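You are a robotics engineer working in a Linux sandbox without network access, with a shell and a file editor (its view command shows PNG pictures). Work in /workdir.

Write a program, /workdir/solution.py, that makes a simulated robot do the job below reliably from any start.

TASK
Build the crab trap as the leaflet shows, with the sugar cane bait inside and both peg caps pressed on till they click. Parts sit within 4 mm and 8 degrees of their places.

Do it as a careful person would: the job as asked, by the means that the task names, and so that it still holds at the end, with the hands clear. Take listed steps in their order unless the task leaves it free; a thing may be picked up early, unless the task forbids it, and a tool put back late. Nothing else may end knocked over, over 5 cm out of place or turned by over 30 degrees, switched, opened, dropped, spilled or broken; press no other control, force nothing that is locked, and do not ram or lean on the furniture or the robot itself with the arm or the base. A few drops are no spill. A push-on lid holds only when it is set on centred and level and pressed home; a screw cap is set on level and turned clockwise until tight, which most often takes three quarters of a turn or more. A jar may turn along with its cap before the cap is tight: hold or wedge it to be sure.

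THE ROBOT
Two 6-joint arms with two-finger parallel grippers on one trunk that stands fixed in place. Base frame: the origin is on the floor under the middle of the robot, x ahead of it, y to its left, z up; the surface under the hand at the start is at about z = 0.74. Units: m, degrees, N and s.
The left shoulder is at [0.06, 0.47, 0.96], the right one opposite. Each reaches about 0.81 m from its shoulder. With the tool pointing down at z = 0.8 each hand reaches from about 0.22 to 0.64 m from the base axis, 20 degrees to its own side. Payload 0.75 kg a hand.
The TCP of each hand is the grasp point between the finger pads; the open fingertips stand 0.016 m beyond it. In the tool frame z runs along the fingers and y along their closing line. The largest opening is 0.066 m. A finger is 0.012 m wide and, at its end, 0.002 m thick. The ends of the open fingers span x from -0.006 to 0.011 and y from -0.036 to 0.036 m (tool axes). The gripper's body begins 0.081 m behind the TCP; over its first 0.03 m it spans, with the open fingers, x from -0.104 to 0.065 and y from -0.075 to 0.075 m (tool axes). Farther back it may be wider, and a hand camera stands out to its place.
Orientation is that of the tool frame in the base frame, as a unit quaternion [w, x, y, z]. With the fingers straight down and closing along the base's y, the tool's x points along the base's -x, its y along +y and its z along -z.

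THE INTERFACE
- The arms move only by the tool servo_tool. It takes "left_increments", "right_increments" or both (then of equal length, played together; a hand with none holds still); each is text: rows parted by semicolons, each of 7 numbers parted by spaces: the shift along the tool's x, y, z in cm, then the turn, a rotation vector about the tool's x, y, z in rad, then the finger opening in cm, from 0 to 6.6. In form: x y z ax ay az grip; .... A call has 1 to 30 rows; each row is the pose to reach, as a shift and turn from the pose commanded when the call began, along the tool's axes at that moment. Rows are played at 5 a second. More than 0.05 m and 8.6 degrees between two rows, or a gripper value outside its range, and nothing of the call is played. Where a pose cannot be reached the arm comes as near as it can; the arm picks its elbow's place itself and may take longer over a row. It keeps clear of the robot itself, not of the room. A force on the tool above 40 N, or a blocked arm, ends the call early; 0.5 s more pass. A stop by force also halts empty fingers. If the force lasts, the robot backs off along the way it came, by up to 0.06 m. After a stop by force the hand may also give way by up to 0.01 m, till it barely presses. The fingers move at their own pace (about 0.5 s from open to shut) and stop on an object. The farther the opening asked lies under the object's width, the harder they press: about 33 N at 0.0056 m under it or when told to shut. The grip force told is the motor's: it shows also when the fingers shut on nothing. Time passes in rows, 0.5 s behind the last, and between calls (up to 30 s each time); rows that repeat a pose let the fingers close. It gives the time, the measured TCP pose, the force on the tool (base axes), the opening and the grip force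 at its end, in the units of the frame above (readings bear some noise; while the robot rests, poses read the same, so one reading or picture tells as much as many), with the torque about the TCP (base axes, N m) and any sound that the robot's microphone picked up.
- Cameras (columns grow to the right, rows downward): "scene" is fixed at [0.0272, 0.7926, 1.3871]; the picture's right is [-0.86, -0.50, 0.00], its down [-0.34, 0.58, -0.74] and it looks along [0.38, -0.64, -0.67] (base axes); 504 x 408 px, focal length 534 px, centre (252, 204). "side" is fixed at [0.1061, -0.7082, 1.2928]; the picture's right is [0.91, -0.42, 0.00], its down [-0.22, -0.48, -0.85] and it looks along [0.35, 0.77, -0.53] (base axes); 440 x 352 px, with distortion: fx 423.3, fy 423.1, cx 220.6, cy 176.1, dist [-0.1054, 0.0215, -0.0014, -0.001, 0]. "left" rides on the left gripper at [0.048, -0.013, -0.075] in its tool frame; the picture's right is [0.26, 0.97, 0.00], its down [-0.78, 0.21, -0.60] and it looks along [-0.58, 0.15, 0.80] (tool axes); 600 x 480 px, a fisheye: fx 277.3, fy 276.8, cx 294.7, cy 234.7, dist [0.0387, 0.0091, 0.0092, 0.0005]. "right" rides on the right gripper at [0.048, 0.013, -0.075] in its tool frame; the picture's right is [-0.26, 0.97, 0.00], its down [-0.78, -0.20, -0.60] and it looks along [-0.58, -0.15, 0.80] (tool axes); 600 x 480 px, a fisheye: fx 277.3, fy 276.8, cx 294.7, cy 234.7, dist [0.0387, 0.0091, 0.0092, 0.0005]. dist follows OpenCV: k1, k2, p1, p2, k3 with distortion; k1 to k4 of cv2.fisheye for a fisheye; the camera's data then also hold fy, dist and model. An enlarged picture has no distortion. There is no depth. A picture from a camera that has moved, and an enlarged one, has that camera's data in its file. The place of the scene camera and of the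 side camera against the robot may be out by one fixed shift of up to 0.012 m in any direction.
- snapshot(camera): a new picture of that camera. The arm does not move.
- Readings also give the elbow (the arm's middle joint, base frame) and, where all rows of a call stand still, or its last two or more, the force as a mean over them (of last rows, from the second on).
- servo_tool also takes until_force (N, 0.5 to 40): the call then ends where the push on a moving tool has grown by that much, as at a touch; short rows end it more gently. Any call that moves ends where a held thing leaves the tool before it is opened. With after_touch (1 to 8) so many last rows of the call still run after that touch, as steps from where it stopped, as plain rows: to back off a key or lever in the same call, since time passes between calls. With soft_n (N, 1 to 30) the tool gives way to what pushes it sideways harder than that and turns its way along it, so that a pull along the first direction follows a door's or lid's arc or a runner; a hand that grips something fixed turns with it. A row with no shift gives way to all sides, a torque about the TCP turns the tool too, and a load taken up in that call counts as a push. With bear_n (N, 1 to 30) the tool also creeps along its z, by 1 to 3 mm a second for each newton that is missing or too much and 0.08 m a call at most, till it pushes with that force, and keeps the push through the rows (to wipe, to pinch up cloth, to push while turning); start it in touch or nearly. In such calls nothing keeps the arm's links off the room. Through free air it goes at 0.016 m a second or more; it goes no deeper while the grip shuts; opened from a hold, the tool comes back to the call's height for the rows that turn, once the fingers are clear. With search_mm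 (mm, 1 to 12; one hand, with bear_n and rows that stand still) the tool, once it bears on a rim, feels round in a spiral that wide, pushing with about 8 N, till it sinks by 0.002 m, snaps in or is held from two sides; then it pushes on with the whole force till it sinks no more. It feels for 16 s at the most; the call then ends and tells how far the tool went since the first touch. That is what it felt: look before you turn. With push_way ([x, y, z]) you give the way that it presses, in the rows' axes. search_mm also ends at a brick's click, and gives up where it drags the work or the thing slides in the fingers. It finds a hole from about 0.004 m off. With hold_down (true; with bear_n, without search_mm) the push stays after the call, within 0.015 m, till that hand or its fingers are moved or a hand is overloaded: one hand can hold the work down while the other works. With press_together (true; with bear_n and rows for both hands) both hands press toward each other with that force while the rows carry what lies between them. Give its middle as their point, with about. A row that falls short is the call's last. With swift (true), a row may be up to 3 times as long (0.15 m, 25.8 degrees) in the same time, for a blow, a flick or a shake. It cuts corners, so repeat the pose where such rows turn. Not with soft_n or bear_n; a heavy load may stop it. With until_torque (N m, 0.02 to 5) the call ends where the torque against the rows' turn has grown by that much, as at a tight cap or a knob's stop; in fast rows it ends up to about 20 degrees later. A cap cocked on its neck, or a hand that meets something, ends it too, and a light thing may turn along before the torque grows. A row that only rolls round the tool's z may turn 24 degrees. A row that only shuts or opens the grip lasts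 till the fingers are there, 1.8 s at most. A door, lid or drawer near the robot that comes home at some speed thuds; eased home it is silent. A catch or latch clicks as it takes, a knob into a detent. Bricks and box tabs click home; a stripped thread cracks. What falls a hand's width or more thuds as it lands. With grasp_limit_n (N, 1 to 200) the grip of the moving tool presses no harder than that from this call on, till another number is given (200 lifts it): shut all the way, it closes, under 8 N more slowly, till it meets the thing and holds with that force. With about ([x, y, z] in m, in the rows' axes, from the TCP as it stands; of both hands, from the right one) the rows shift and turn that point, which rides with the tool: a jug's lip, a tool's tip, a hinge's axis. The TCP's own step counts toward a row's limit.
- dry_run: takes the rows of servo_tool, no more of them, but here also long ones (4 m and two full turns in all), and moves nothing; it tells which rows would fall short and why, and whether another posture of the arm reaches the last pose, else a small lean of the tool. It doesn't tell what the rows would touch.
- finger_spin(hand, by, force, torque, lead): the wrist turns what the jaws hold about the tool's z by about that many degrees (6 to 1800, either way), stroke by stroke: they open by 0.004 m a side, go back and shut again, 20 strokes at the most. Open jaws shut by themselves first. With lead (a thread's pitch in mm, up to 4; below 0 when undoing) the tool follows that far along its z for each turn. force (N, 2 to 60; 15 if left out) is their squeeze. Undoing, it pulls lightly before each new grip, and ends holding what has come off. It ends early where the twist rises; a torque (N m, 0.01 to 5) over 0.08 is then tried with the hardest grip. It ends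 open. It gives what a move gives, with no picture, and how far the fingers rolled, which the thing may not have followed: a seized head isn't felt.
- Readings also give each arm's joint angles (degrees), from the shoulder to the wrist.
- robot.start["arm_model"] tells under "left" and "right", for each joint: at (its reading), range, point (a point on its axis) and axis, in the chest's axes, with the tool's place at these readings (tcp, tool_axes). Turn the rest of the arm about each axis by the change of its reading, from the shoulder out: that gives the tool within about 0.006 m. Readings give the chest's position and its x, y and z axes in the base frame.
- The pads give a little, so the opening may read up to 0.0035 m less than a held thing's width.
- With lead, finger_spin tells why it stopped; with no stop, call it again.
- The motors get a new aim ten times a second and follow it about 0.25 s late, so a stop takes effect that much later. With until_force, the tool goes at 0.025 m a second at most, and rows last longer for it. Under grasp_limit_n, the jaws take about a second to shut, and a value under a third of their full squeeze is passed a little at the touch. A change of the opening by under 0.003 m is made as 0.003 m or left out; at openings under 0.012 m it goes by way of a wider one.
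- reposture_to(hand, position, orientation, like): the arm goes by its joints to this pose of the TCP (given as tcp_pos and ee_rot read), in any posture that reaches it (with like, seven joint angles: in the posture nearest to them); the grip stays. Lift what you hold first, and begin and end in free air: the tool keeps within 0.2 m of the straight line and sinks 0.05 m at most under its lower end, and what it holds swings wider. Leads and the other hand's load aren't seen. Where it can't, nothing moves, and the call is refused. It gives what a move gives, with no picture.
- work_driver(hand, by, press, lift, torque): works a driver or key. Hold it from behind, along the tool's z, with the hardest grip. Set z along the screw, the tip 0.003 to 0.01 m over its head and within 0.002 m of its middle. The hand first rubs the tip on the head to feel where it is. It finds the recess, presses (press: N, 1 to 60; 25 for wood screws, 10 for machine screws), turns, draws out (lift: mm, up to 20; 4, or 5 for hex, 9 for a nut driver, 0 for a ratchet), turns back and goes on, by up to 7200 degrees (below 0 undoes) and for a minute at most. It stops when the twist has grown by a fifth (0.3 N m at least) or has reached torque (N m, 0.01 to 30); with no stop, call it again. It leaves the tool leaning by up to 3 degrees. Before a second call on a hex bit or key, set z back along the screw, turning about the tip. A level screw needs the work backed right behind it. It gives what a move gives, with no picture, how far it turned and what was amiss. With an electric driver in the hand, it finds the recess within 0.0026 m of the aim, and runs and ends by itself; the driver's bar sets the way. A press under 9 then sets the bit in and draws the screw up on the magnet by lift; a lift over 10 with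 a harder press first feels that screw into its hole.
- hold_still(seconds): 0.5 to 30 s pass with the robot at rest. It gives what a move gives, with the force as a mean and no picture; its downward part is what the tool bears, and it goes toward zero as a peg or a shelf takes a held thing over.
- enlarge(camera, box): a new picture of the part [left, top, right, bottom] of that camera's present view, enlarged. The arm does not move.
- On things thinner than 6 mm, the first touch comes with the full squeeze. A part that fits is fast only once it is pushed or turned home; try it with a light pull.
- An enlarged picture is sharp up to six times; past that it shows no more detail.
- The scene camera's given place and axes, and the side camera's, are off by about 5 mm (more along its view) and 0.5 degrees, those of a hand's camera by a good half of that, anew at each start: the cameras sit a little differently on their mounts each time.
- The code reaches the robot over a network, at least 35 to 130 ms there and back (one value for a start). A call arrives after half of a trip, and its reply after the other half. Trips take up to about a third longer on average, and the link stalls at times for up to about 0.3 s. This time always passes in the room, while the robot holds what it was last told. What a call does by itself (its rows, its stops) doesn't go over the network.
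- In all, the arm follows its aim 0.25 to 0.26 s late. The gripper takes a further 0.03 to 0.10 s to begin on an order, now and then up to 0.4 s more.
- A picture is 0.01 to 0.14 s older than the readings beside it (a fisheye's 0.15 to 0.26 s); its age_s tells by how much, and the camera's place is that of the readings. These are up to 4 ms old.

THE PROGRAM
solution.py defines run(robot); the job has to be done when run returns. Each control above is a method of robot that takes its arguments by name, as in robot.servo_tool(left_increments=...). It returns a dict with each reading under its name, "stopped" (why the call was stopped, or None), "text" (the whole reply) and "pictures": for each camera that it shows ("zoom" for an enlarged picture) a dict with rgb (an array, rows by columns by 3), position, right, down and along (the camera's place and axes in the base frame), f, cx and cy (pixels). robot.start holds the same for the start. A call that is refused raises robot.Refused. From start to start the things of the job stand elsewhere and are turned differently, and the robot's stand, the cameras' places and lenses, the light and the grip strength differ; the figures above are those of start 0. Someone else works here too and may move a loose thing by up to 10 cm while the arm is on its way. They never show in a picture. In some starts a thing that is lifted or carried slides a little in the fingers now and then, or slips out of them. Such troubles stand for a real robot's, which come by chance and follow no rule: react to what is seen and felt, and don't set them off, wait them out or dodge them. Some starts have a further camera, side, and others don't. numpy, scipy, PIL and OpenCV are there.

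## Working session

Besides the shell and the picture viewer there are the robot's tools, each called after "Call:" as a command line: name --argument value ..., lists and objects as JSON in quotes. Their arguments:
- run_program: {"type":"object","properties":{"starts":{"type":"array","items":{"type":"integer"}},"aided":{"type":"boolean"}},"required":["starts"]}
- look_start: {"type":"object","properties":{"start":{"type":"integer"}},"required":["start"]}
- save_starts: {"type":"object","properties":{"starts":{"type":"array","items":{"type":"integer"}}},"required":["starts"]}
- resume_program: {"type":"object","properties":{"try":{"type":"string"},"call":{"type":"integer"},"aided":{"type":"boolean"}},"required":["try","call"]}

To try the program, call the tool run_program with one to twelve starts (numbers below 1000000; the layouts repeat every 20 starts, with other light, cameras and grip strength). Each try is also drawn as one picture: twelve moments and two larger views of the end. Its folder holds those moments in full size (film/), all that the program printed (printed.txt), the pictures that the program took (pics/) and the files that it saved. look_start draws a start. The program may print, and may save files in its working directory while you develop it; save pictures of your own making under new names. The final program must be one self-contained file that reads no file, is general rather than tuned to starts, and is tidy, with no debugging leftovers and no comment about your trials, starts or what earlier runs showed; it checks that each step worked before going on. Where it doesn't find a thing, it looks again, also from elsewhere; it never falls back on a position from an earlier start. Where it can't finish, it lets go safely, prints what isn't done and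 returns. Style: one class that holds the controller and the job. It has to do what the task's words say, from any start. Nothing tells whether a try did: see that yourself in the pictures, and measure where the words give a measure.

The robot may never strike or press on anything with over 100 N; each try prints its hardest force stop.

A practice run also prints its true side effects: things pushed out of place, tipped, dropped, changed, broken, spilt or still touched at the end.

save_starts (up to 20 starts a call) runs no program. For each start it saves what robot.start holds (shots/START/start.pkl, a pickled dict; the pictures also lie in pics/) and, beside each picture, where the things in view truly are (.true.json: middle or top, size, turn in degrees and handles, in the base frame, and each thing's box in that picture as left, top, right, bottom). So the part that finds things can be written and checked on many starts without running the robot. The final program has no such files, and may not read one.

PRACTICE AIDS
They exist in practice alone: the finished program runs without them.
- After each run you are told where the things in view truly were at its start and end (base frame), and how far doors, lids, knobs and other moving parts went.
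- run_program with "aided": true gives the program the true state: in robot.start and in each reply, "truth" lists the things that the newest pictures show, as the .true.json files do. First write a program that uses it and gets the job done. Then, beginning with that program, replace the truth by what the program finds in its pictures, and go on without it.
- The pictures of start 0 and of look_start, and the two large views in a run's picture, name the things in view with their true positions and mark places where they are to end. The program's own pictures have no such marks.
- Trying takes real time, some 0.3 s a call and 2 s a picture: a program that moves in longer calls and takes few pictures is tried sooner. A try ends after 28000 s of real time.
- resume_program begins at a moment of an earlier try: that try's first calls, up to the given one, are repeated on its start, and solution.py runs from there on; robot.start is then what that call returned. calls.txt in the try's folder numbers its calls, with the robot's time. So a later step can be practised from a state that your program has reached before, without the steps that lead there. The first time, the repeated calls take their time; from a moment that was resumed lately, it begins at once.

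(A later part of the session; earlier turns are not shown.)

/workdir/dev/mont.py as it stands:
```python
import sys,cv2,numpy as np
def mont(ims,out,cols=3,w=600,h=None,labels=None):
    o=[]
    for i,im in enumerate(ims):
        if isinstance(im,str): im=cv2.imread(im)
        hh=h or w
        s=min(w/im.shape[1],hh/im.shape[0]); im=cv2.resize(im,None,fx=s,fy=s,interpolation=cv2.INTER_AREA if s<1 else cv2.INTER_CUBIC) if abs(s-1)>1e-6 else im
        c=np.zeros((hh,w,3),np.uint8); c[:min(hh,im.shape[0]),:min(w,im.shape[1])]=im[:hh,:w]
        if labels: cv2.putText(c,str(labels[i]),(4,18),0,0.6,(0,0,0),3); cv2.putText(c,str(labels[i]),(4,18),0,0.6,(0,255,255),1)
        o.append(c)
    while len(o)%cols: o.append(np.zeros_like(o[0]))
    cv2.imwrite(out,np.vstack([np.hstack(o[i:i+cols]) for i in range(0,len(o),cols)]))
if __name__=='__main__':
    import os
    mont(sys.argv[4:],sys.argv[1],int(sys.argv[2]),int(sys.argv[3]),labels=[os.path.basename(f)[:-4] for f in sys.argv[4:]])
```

```bash
cd /workdir && cat > dev/p.sh <<'E'
#!/bin/bash
# p.sh run start [from] [to] [width]
grep -v '^$' /workdir/runs/$1_start$2/printed.txt | sed 's/  */ /g; s/\[ /[/g; s/ \]/]/g' | sed -n "${3:-1},${4:-999}p" | cut -c1-${5:-190}
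E
chmod +x dev/p.sh; dev/p.sh 014 0 3; echo; dev/p.sh 014 13 3; dev/p.sh 014 7 | tail -12
```

```text
[0 0s] route 5 [353.1 -8.87] 2.9006636357883107
[5 12s] LOOK left frame 939 0.71/0.84/3
[7 14s] LOOK left frame 889 0.71/0.77/2
[14 24s] LOOK left frame 961 0.74/0.80/0
[14 24s] WAY board right 1.6008642552191432 [-1. 0. 0.09 -59.71 0. 1. -0. -47.2 -0.09 0. -1. 81.23]
[17 32s] LOOK right frame 464 0.76/0.98/4
[19 35s] LOOK right frame 293 0.77/1.00/2
[21 38s] took [-0.12 0. 1.03 0. -0.2 0.]
[23 40s] LOOK right frame 260 0.78/1.00/2 board 132 0.56/0.62/9
[23 40s] held true-est [1.51 0.83 1.17] tilt 0 yaw -90.0 est -89.6 [-0.65 0.] in hand [0.62 0.05 1.06 0.86 -0.12 -0.17]
[25 45s] LOOK right frame 239 0.74/0.69/3 board 144 0.72/0.92/13
[25 45s] held true-est [0.83 0.14 1.3] tilt 0 yaw -176.0 est -176.1 [0.15 0.06] in hand [0.67 -0.08 2.08 0.51 0.03 -0.02]
[25 45s] off [-0.84 -1.36 136.18 -0.06 0.15 -0.12]
[28 47s] LOOK right frame 247 0.75/0.68/1 board 146 0.73/0.91/5
[28 47s] held true-est [0.8 0.7 2.] tilt 0 yaw -176.0 est -176.2 [0.23 -0.08] in hand [0.7 -0.14 2.47 0.37 0.08 0.04]
[28 47s] off [-1.72 -0.66 124.48 0.09 0.23 -0.13]
[30 50s] rub cmd 1.8 [0. 3.] at [-1.7 2.6 2.6] F [3.4, 4.2, 0.6]
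[31 50s] rub cmd 0.6 [0. -3.] at [-3.7 -4.6 -1.6] F [1.2, 0.8, -2.2]
[32 51s] rub cmd -0.6 [0. 3.] at [-2.8 4.3 -0.2] F [-2.9, -3.4, -2.6]
[33 52s] rub cmd -1.8 [0. -3.] at [-2.4 -1.4 -0.9] F [0.0, 0.6, 1.9]
[34 53s] rub cmd -3.0 [0. 3.] at [-2.7 0.7 -6.5] F [-1.5, -2.6, 1.8]
[34 53s] GATE1 True
[35 53s] LOOK right frame 258 0.74/0.67/1 board 149 0.70/0.94/6
[35 53s] held true-est [0.71 0.36 2.18] tilt 0 yaw -176.0 est -176.2 [0.71 -0.09] in hand [0.3 -0.18 2.64 0.22 0.65 0.17]
[35 53s] off [-2.62 0.86 110.29 0.13 0.7 0.02]
[37 56s] LOOK right frame 244 0.74/0.69/1 board 145 0.73/0.92/5
[37 56s] held true-est [0.44 1.41 3.54] tilt 1 yaw -176.0 est -176.3 [0.43 0.07] in hand [0.11 -0.22 2.88 0.13 1.03 0.27]
[37 56s] off [0.79 -0.53 84.93 -0.05 0.44 -0.17]
[39 59s] rub cmd 1.8 [0. 3.] at [1.1 2.5 1.7] F [0.1, 0.7, 2.0]
[40 59s] rub cmd 0.6 [0. -3.] at [0.4 -3.3 0.3] F [-2.9, -5.4, -0.7]
[41 60s] rub cmd -0.6 [0. 3.] at [1. 3.4 0.1] F [-0.8, -1.2, 1.9]
[42 61s] rub cmd -1.8 [0. -3.] at [0.1 -3.9 -1.7] F [0.2, 1.4, 1.3]
[43 62s] rub cmd -3.0 [0. 3.] at [0.8 1.6 -2.4] F [0.9, -0.2, 3.8]
[44 63s] rub cmd -4.2 [0. -3.] at [1.3 -1.1 -4.5] F [0.6, 4.1, 1.5]
[45 64s] rub cmd -5.4 [0. 3.] at [1.3 1. -5.8] F [1.3, 0.1, 2.6]
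[45 64s] GATE2 True
[46 64s] LOOK right frame 236 0.70/0.72/2 board 144 0.74/0.94/3
[46 64s] held true-est [0.43 1.12 3.] tilt 0 yaw -176.0 est -176.6 [0.62 -0.21] in hand [-0.02 -0.27 3.24 0.03 1.47 0.29]
[46 64s] off [0.68 -0.22 69.47 0.24 0.6 -0.43]
[47 66s] off [0.49 -0.19 48.68 0.21 0.28 0.1] [1.8, 0.6, 1.9]
[48 67s] off [0.82 -0.62 25.37 0.12 -0.06 -0.05] [1.1, 0.2, 2.6]
[49 68s] off [0.12 0.56 4.76 0.03 0.08 0.01] [0.7, 0.9, 1.3]
[50 70s] off [-0.02 0.52 -0.9 0.04 0.09 0.03] [0.5, 0.6, 1.7]
[54 74s] LOOK right frame 500 0.75/0.78/1
[54 74s] off [0.33 0.14 -0.27 -0.15 0.11 -0.08]
[54 74s] WAY board right 2.230809844075004 [-1. 0. 0.09 -59.71 0. 1. 0. 47.2 -0.09 0. -1. 81.23]
[56 79s] LOOK right frame 40 0.74/1.00/0
[58 81s] LOOK right 
[59 83s] took [-0.62 0. -1.21 -0. 0. 0.]
[61 85s] LOOK right board 161 0.71/1.00/4
[61 85s] held true-est [1.53 2.12 0.25] tilt 0 yaw -90.0 est -90.3 [-0.51 -0.17] in hand [-0.23 0.05 0.59 -0.64 0.04 0.01]
[63 91s] LOOK right frame 332 0.73/0.66/1 board 151 0.61/0.87/43!!
[63 91s] held true-est [-0.49 0.68 -4.29] tilt 4 yaw 4.0 est 4.2 [0.34 0.3] in hand [-0.23 0.05 0.59 -0.64 0.05 0.01]
[63 91s] off [-3.47 1.4 134.74 -0.28 0.36 0.19]
[66 93s] LOOK right frame 343 0.73/0.71/2 board 151 0.61/0.88/42!!
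[66 93s] held true-est [-0.52 0.62 -4.03] tilt 4 yaw 4.0 est 4.1 [0.15 0.17] in hand [-0.23 0.05 0.59 -0.63 0.05 0.01]
[66 93s] off [-3.25 0.54 120.48 -0.16 0.16 0.05]
[68 95s] rub cmd -1.2 [0. 3.] at [-3.8 2.3 -3.3] F [6.3, 15.5, 0.0]
[69 96s] rub cmd -2.4 [0. -3.] at [-2.1 -0.5 -2.9] F [4.1, 10.7, -0.7]
[70 96s] rub cmd -3.6 [0. 3.] at [-3.2 2.8 -2.4] F [-3.6, -5.0, 0.4]
[71 97s] rub cmd -4.8 [0. -3.] at [-3.5 -2.7 -5.6] F [0.5, 1.3, 2.3]
[71 97s] GATE1 True
[72 97s] LOOK right frame 353 0.75/0.66/1 board 156 0.72/0.93/23
[72 97s] held true-est [0.72 0.65 0.] tilt 4 yaw 4.0 est 3.7 [4.21 1.17] in hand [-0.51 0.06 1.3 -0.15 4.29 0.25]
[72 97s] off [-7.36 -2.82 106.56 -0.88 4.28 -0.43]
[74 100s] LOOK right frame 339 0.70/0.55/1 board 168 0.34/0.62/9!!
[74 100s] held true-est [-1.61 0.69 -9.72] tilt 9 yaw 4.0 est 4.3 [-0.36 -0.5] in hand [-0.5 0.06 1.3 -0.15 4.28 0.25]
[74 100s] off [2.22 0.36 92.16 0.47 -0.4 0.18]
[76 104s] rub cmd 9.8 [0. 3.] at [3.3 3.1 13.4] F [-2.9, -13.0, 1.7]
[77 104s] rub cmd 9.9 [0. -3.] at [3.2 1.7 13.2] F [4.5, 10.9, 8.4]
[78 105s] rub cmd 9.7 [0. 3.] at [3.4 2.7 12.8] F [4.6, 6.1, 11.7]
[79 106s] rub cmd 9.3 [0. -3.] at [2.2 -1.3 13.] F [-2.3, -10.7, 0.8]
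[80 107s] rub cmd 9.5 [0. 3.] at [3.3 3.8 12.6] F [0.2, -0.7, 6.2]
[81 108s] rub cmd 9.1 [0. -3.] at [2.4 -1. 12.5] F [-2.5, -7.4, 3.2]
[82 108s] rub cmd 9.0 [0. 3.] at [2.8 2.6 12.] F [0.9, 1.2, 6.7]
[83 109s] rub cmd 8.5 [0. -3.] at [2.6 1.1 12.] F [2.4, 6.0, 6.4]
[84 110s] rub cmd 8.5 [0. 3.] at [2.7 1.7 11.9] F [0.6, -0.1, 6.8]
[85 111s] rub cmd 8.4 [0. -3.] at [2.8 1.2 11.6] F [3.0, 9.4, 8.0]
[86 112s] rub cmd 8.1 [0. 3.] at [2.7 2.4 11.7] F [-1.4, -1.9, 7.8]
[87 112s] rub cmd 8.2 [0. -3.] at [2.7 1.4 11.6] F [0.7, 4.6, 5.2]
[88 113s] rub cmd 8.1 [0. 3.] at [2.6 2.3 11.6] F [-2.7, -5.7, 5.9]
[89 114s] rub cmd 8.1 [0. -3.] at [2.5 1.2 11.5] F [-1.4, -1.2, 4.2]
[90 115s] rub cmd 8.0 [0. 3.] at [2.4 2.4 11.3] F [-3.1, -9.1, 4.8]
[91 116s] rub cmd 7.8 [0. -3.] at [2. -0.4 11.5] F [-1.4, -3.1, 3.0]
[91 116s] GATE2 False
[92 116s] LOOK right frame 399 0.71/0.57/1 board 157 0.56/0.85/30
[92 116s] held true-est [0.08 -0.18 -2.01] tilt 13 yaw 4.0 est 4.4 [9.52 1.32] in hand [-0.54 0.15 2.18 0.27 13.92 0.2]
[92 116s] off [-8.04 -0.47 76.97 -0.62 9.64 0.33]
[92 116s] FAILED

[0 0s] route 27 [238.4 -55.7] -93.61519591838272
[5 13s] LOOK left frame 724 0.72/0.84/3
[7 15s] LOOK left frame 818 0.73/0.91/2 board 42 0.32/0.86/1!! door 12 0.41/0.00/0!!
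[17 40s] LOOK left frame 713 0.71/0.92/1 bait 15 0.58/0.08/0!! cap 14 0.39/0.81/3!!
[20 49s] LOOK right frame 750 0.73/0.98/0
[22 52s] LOOK right frame 916 0.73/0.97/4 board 116 0.35/1.00/7!!
[28 59s] LOOK right frame 757 0.72/0.97/2
[28 59s] WAY board right 0.9574826085018167 [1. -0. 0. 59. -0. -1. 0. 47.2 0. 0. -1. 81.]
[30 62s] LOOK right frame 169 0.66/0.91/1 board 194 0.39/0.58/10!!
[32 65s] LOOK right frame 103 0.75/0.91/1 board 274 0.34/0.85/10!! board 150 0.25/0.78/4!!
Traceback (most recent call last):
 File "solution.py", line 1337, in run
 try: main(b)
 ~~~~^^^
 File "solution.py", line 1346, in main
 b.take(way); b.look(arm)
 ~~~~~~^^^^^
 File "solution.py", line 1223, in take
 self.close_on(arm, thing, way.grip)
 ~~~~~~~~~~~~~^^^^^^^^^^^^^^^^^^^^^^
 File "solution.py", line 1203, in close_on
 self.confirm(arm, thing)
 ~~~~~~~~~~~~^^^^^^^^^^^^
 File "solution.py", line 1194, in confirm
 raise Trouble(f"the {thing.kind} is not where it was")
<run_path>.Trouble: the board is not where it was
 File "solution.py", line 1346, in main
 b.take(way); b.look(arm)
 ~~~~~~^^^^^
 File "solution.py", line 1223, in take
 self.close_on(arm, thing, way.grip)
 ~~~~~~~~~~~~~^^^^^^^^^^^^^^^^^^^^^^
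 File "solution.py", line 1201, in close_on
 self.confirm(arm, thing)
 ~~~~~~~~~~~~^^^^^^^^^^^^
 File "solution.py", line 1194, in confirm
 raise Trouble(f"the {thing.kind} is not where it was")
<run_path>.Trouble: the board is not where it was
```

```bash
cd /workdir && python3 dev/mont.py pics/m.png 2 900 runs/014_start13/look_0030.jpg runs/014_start13/look_0032.jpg runs/014_start0/look_0063.jpg runs/014_start0/look_0046.jpg; dev/p.sh 014 7 3 | grep -v rub | head -40; ls runs/014_start0/pics | grep zoom
```

```text
[0 0s] route 7 [351.65 -20.56] -72.04749618225198
[5 12s] LOOK left frame 1169 0.67/0.94/14 board 54 0.37/0.85/0!!
[7 14s] LOOK left frame 1136 0.69/0.96/10
[15 25s] LOOK left frame 1105 0.70/0.94/19 board 67 0.41/0.80/1!! bait 45 0.25/0.00/1!!
[15 25s] WAY board right 1.1372240450938387 [1. -0. 0. 59. -0. -1. 0. -47.2 0. 0. -1. 81.]
[18 34s] LOOK right frame 459 0.74/0.98/9 board 174 0.33/0.77/3!!
[20 36s] LOOK right frame 222 0.75/1.00/2 board 157 0.37/0.72/4!!
[22 39s] took [-0.57 -0. -0.41 0. 0. -0.]
[24 41s] LOOK right frame 138 0.75/1.00/1 board 179 0.55/0.73/18
[24 41s] held true-est [-1.11 1.24 2.23] tilt 0 yaw -90.0 est -89.9 [-0.81 0.27] in hand [-0.11 0.22 0.77 1.25 0.1 -0.2]
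[26 45s] LOOK right frame 345 0.77/1.00/2 board 186 0.61/0.50/4
[26 45s] held true-est [-0.25 0.21 0.3] tilt 1 yaw -67.0 est -66.6 [0.38 -0.06] in hand [-0.04 0.3 0.36 1.23 -0.23 -0.17]
[26 45s] off [-4.03 -2.9 138.18 -0.32 0.21 -0.11]
[29 47s] LOOK right frame 353 0.76/1.00/1 board 186 0.62/0.52/1
[29 47s] held true-est [-0.07 0.07 -0.35] tilt 1 yaw -67.0 est -66.6 [-0. 0.03] in hand [-0.01 0.35 0.15 1.23 -0.2 -0.16]
[29 47s] off [-3.29 -0.79 124.82 -0. -0.02 -0.04]
[37 54s] GATE1 True
[38 54s] LOOK right frame 394 0.76/1.00/1 board 181 0.62/0.55/2
[38 54s] held true-est [0.01 0.92 -0.56] tilt 1 yaw -66.0 est -66.4 [-0.55 0.68] in hand [0.01 0.39 -0. 1.16 0.47 -0.27]
[38 54s] off [-0.48 0.25 110.03 0.24 -0.84 0.14]
[40 57s] LOOK right frame 392 0.76/1.00/1 board 189 0.59/0.63/5 rest 13 0.55/0.00/1!!
[40 57s] held true-est [-0.26 0.34 -0.65] tilt 1 yaw -67.0 est -66.8 [0.1 -0.05] in hand [-0.01 0.4 -0.13 1.04 0.51 -0.17]
[40 57s] off [0.89 0.77 86.11 -0.06 0.09 -0.28]
[48 64s] GATE2 True
[49 64s] LOOK right frame 419 0.77/1.00/1 board 184 0.60/0.66/2 rest 23 0.64/0.06/0!!
[49 64s] held true-est [0.54 0.42 -0.54] tilt 1 yaw -67.0 est -66.8 [0.05 0.05] in hand [-0.1 0.4 -0.14 0.92 0.41 -0.07]
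[49 64s] off [1.03 -0.03 71.01 -0.07 -0.02 -0.33]
[50 66s] off [-0.18 -0.41 49.08 -0.28 -0.32 -0.1] [-0.4, 0.4, 3.1]
[51 67s] off [0.45 -0.68 26.15 -0.28 -0.34 0.03] [-0.6, 0.8, 3.0]
[52 68s] off [-0.65 -0.75 6.83 -0.25 0.22 -0.] [-0.6, 0.9, 3.1]
[53 70s] off [-0.07 -0.07 1.05 0.07 0.16 0.14] [-1.7, -1.7, 4.5]
[57 74s] LOOK right frame 609 0.75/0.94/1 bait 35 0.46/0.00/0!!
[57 74s] off [0.4 -0.17 1.86 0.64 -0.39 -0.06]
[57 74s] WAY board right 1.9184677119226745 [1. -0. -0.09 59.71 -0. -1. 0. 47.2 -0.09 0. -1. 81.23]
[60 84s] LOOK right frame 74 0.71/1.00/2 board 235 0.34/0.63/1!!
Traceback (most recent call last):
 File "solution.py", line 1337, in run
 try: main(b)
 ~~~~^^^
 File "solution.py", line 1346, in main
032_zoom.json
032_zoom.png
077_zoom.json
077_zoom.png
```

View /workdir/pics/m.png

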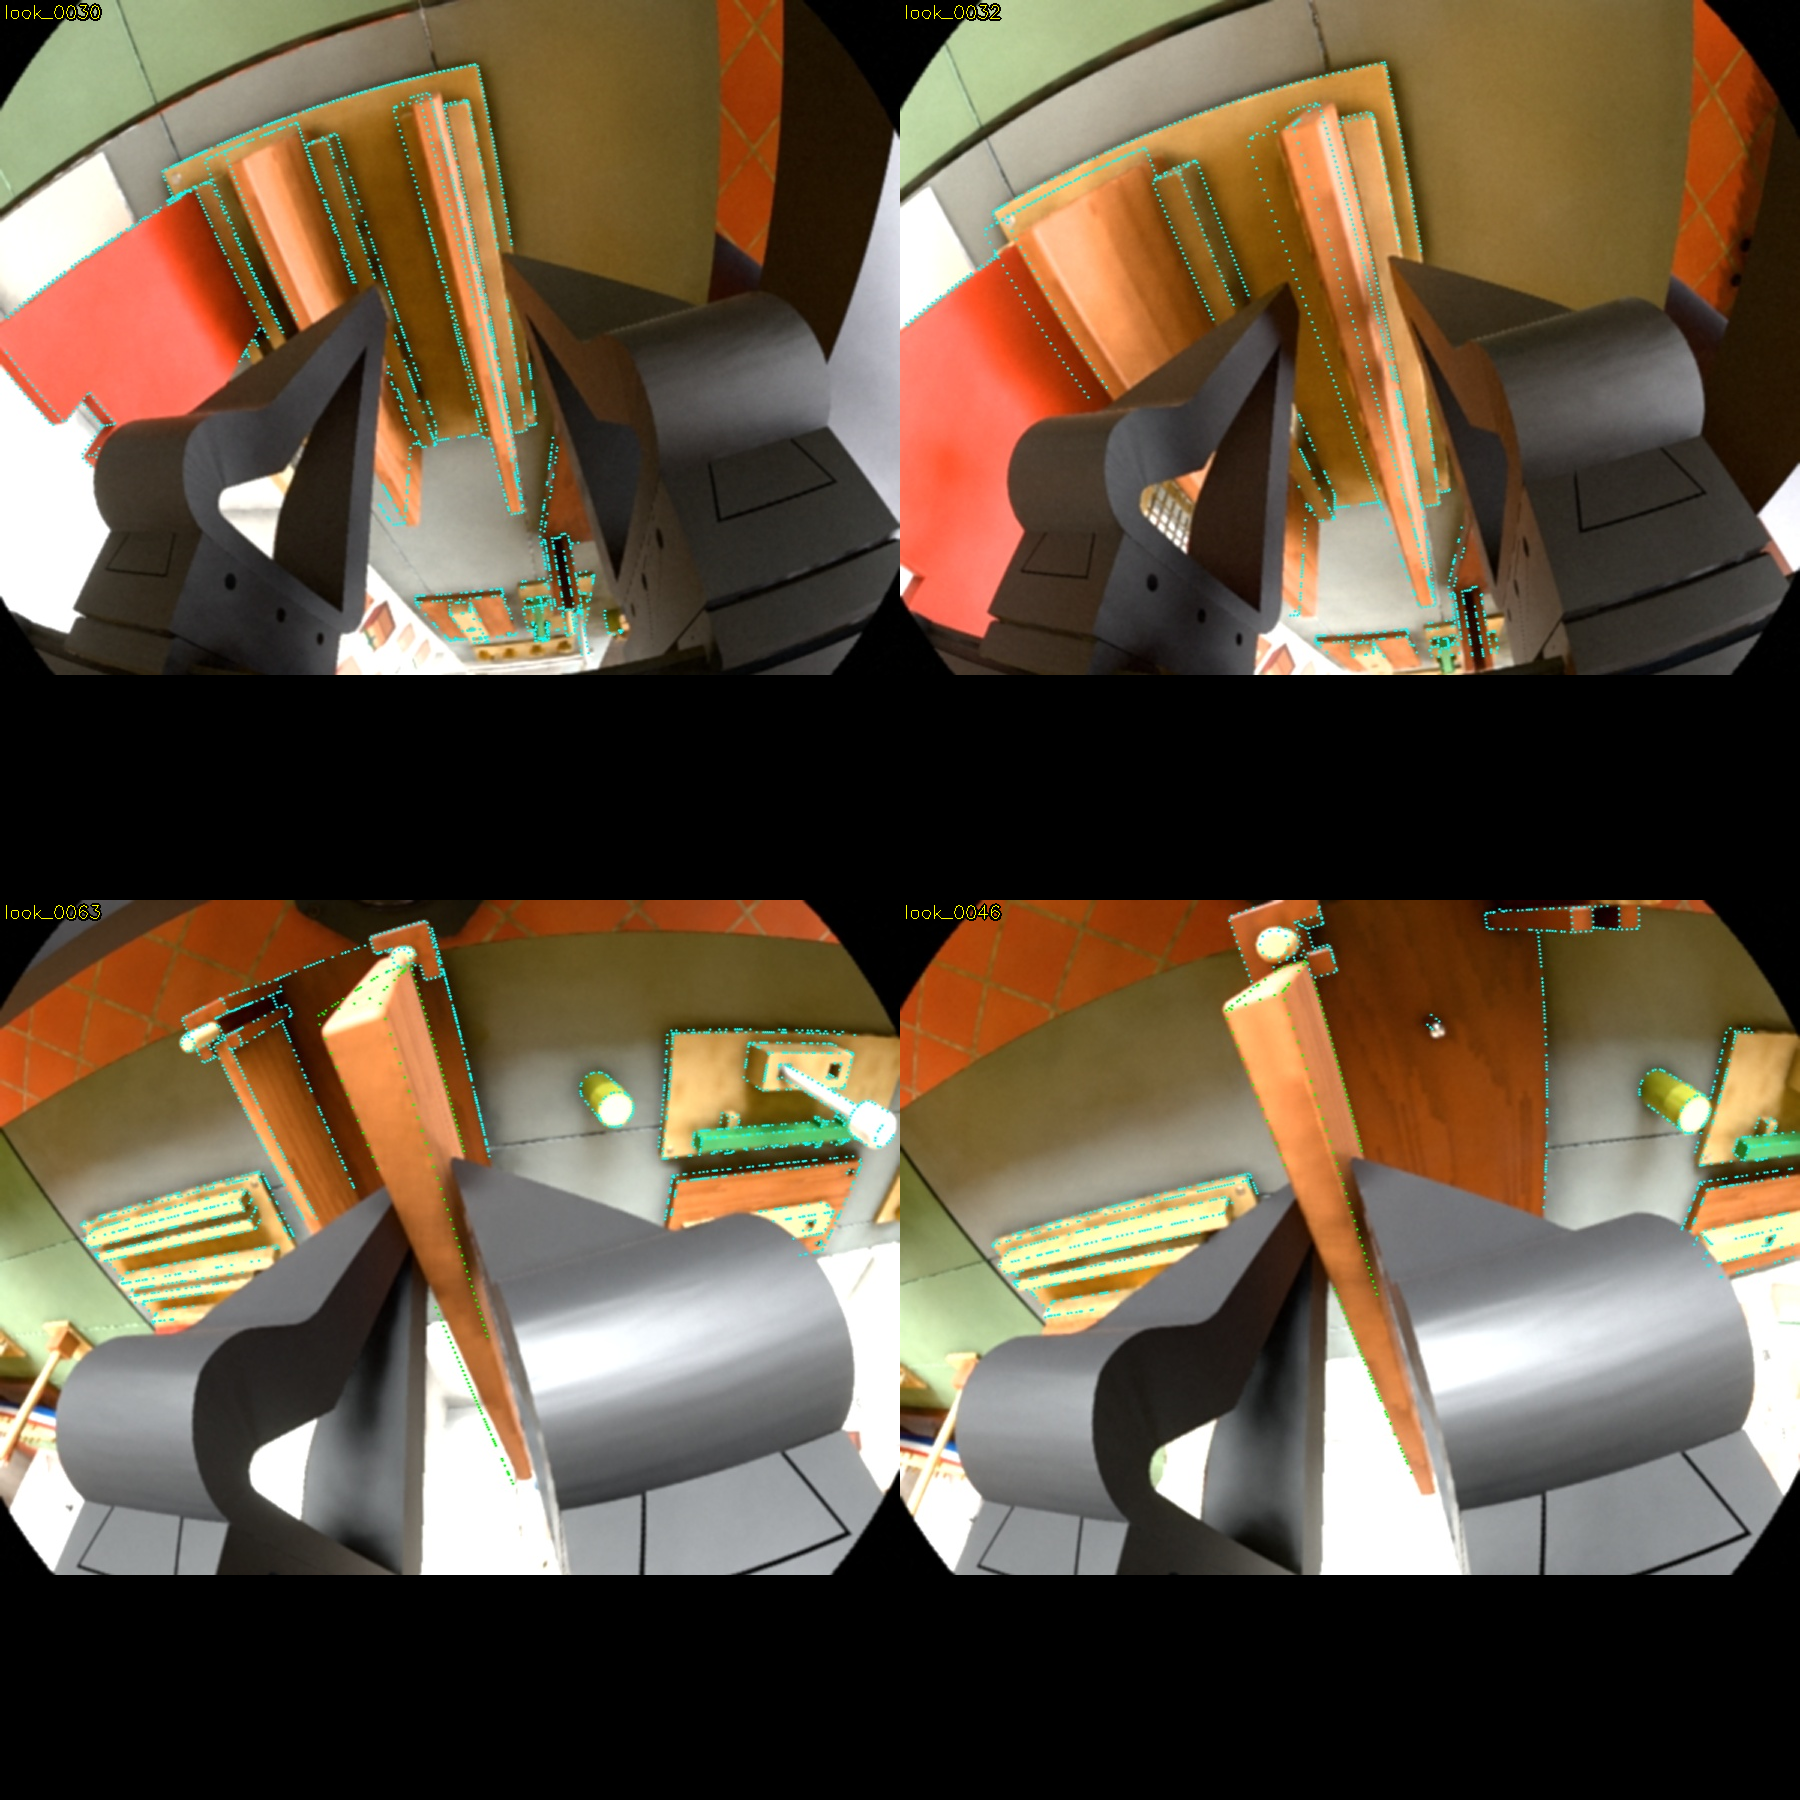

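```bash
cd /workdir && python3 dev/mont.py pics/m.png 3 600 runs/014_start0/pics/032_zoom.png runs/014_start4/pics/*zoom.png; dev/p.sh 014 4 3 | grep -v "LOOK\|off" | head -70
```

```text
[0 0s] route 17 [301.14 66.11] 172.89389799489584
[13 27s] WAY board right 1.0910741915266309 [1. -0. 0. 59. -0. -1. 0. 47.2 0. 0. -1. 81.]
[19 41s] took [-0.59 -0. 1.49 -0. -0.03 -0.]
[21 43s] held true-est [-1.63 0.38 0.74] tilt 1 yaw -90.0 est -89.9 [-0.31 0.24] in hand [0.8 -0.04 0.1 0.39 -0.16 -0.14]
[23 48s] held true-est [-1.1 0.67 0.78] tilt 1 yaw 180.0 est -179.9 [0.65 -0.3] in hand [1.01 -0.09 0.65 0.34 0.04 -0.14]
[26 50s] held true-est [-1.81 0.53 0.55] tilt 0 yaw 180.0 est -179.9 [0.27 -0.23] in hand [1.09 -0.13 1.05 0.25 0.06 -0.15]
[28 53s] rub cmd 1.8 [0. 3.] at [-1.3 4.7 0.3] F [-2.7, -4.6, 0.2]
[29 54s] rub cmd 0.6 [0. -3.] at [-2.1 -1.7 -0.1] F [1.5, 3.7, -1.9]
[30 54s] rub cmd -0.6 [0. 3.] at [-2.7 3.2 -0.2] F [3.7, 8.5, -1.6]
[31 55s] rub cmd -1.8 [0. -3.] at [-3.1 -2.7 -1.] F [4.8, 11.2, 1.4]
[32 56s] rub cmd -3.0 [0. 3.] at [-2.7 1.6 -1.7] F [5.3, 11.7, -0.2]
[33 56s] rub cmd -4.2 [0. -3.] at [-2.7 -1.5 -2.] F [4.0, 6.9, 5.4]
[34 57s] rub cmd -5.4 [0. 3.] at [-2.2 1.3 -3.7] F [-0.8, 0.0, 0.9]
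[35 58s] rub cmd -6.6 [0. -3.] at [-2.2 -0.3 -8.1] F [-1.6, -2.6, 2.8]
[35 58s] GATE1 True
[36 58s] held true-est [-1.01 1.31 0.14] tilt 1 yaw 180.0 est -180.0 [0.61 -0.23] in hand [1.31 -0.17 1.37 0.01 0.49 -0.14]
[38 61s] held true-est [-1.35 0.73 0.26] tilt 0 yaw -180.0 est -179.8 [-0.57 0.06] in hand [1.41 -0.2 1.64 -0.02 -0.02 -0.21]
[40 63s] rub cmd 1.8 [0. 3.] at [0.8 2. 1.3] F [-3.3, -7.6, -0.7]
[41 64s] rub cmd 0.6 [0. -3.] at [0.6 -2.6 1.] F [-2.0, -7.4, 0.0]
[42 65s] rub cmd -0.6 [0. 3.] at [0.7 1.7 0.5] F [-1.6, -6.7, 0.3]
[43 66s] rub cmd -1.8 [0. -3.] at [1. -1.1 -2.6] F [0.4, 1.3, 2.3]
[44 66s] rub cmd -3.0 [0. 3.] at [1.1 1.3 -3.2] F [-1.8, -7.2, -0.6]
[45 67s] rub cmd -4.2 [0. -3.] at [0.9 -0.9 -4.5] F [-2.6, -10.5, -0.2]
[46 68s] rub cmd -5.4 [0. 3.] at [0.8 1.9 -4.5] F [-0.8, -5.6, -0.3]
[47 69s] rub cmd -6.6 [0. -3.] at [1. -1.2 -7.] F [0.1, -0.4, 2.0]
[47 69s] GATE2 True
[48 69s] held true-est [-1.41 1.02 0.55] tilt 1 yaw -180.0 est -179.5 [-0.43 -0.29] in hand [1.37 -0.23 1.78 -0.14 -0.42 -0.26]
[56 79s] WAY board right 8.179596899407095 [0.87 -0. -0.5 63.4 -0. -1. 0. -47.2 -0.5 0. -0.87 81.43]
[61 88s] took [-0.11 -0. -0.41 0. -0.19 -0.]
[63 90s] held true-est [-3.53 -0.63 0.64] tilt 0 yaw -90.0 est -89.8 [0.12 -0.24] in hand [-0.3 -0.02 0.15 0.09 0.06 -0.05]
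[65 96s] held true-est [-3.72 -1.31 -0.] tilt 0 yaw 0.0 est 0.4 [0.5 0.09] in hand [-0.28 -0.03 0.56 0.1 0.3 -0.03]
[68 98s] held true-est [-3.61 -1.23 0.43] tilt 0 yaw 0.0 est 0.3 [0.52 0.01] in hand [-0.28 -0.06 0.83 0.08 0.4 -0.]
[70 100s] rub cmd -1.3 [0. 3.] at [-1.1 2.3 -1.2] F [4.2, 21.1, 1.4]
[71 100s] rub cmd -2.5 [0. -3.] at [-2. -1.9 -1.] F [-1.3, -8.3, 2.3]
[72 101s] rub cmd -3.7 [0. 3.] at [-2.7 1.6 -4.3] F [0.9, 1.6, 2.2]
[73 102s] rub cmd -4.9 [0. -3.] at [-2.1 0.2 -8.7] F [-0.4, -12.3, -0.3]
[73 102s] GATE1 True
[74 102s] held true-est [-3.11 -1.32 0.62] tilt 2 yaw 0.0 est 0.2 [1.97 -0.23] in hand [-0.42 -0.07 1.15 -0.09 2.17 0.09]
[76 105s] held true-est [-3.41 -1.17 0.88] tilt 0 yaw 0.0 est 0.2 [0.56 -0.36] in hand [-0.4 -0.08 1.36 -0.12 2.45 0.1]
[78 108s] rub cmd 0.3 [0. 3.] at [0.3 3.6 -1.6] F [0.4, 0.7, 2.7]
[79 108s] rub cmd -0.9 [0. -3.] at [0. -0.6 -3.3] F [-0.3, -5.8, 1.3]
[80 109s] rub cmd -2.1 [0. 3.] at [0.3 3.3 -1.3] F [-1.0, -13.5, -1.0]
[81 110s] rub cmd -3.3 [0. -3.] at [0.1 -1.9 -1.3] F [1.4, 3.8, -0.3]
[82 111s] rub cmd -4.5 [0. 3.] at [-0.2 2.8 -5.] F [2.8, 7.7, 4.7]
[82 111s] GATE2 True
[83 111s] held true-est [-3.37 -1.54 1.72] tilt 2 yaw 0.0 est 0.2 [-0.67 -0.08] in hand [-0.19 -0.11 1.55 -0.19 1.89 0.06]
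```

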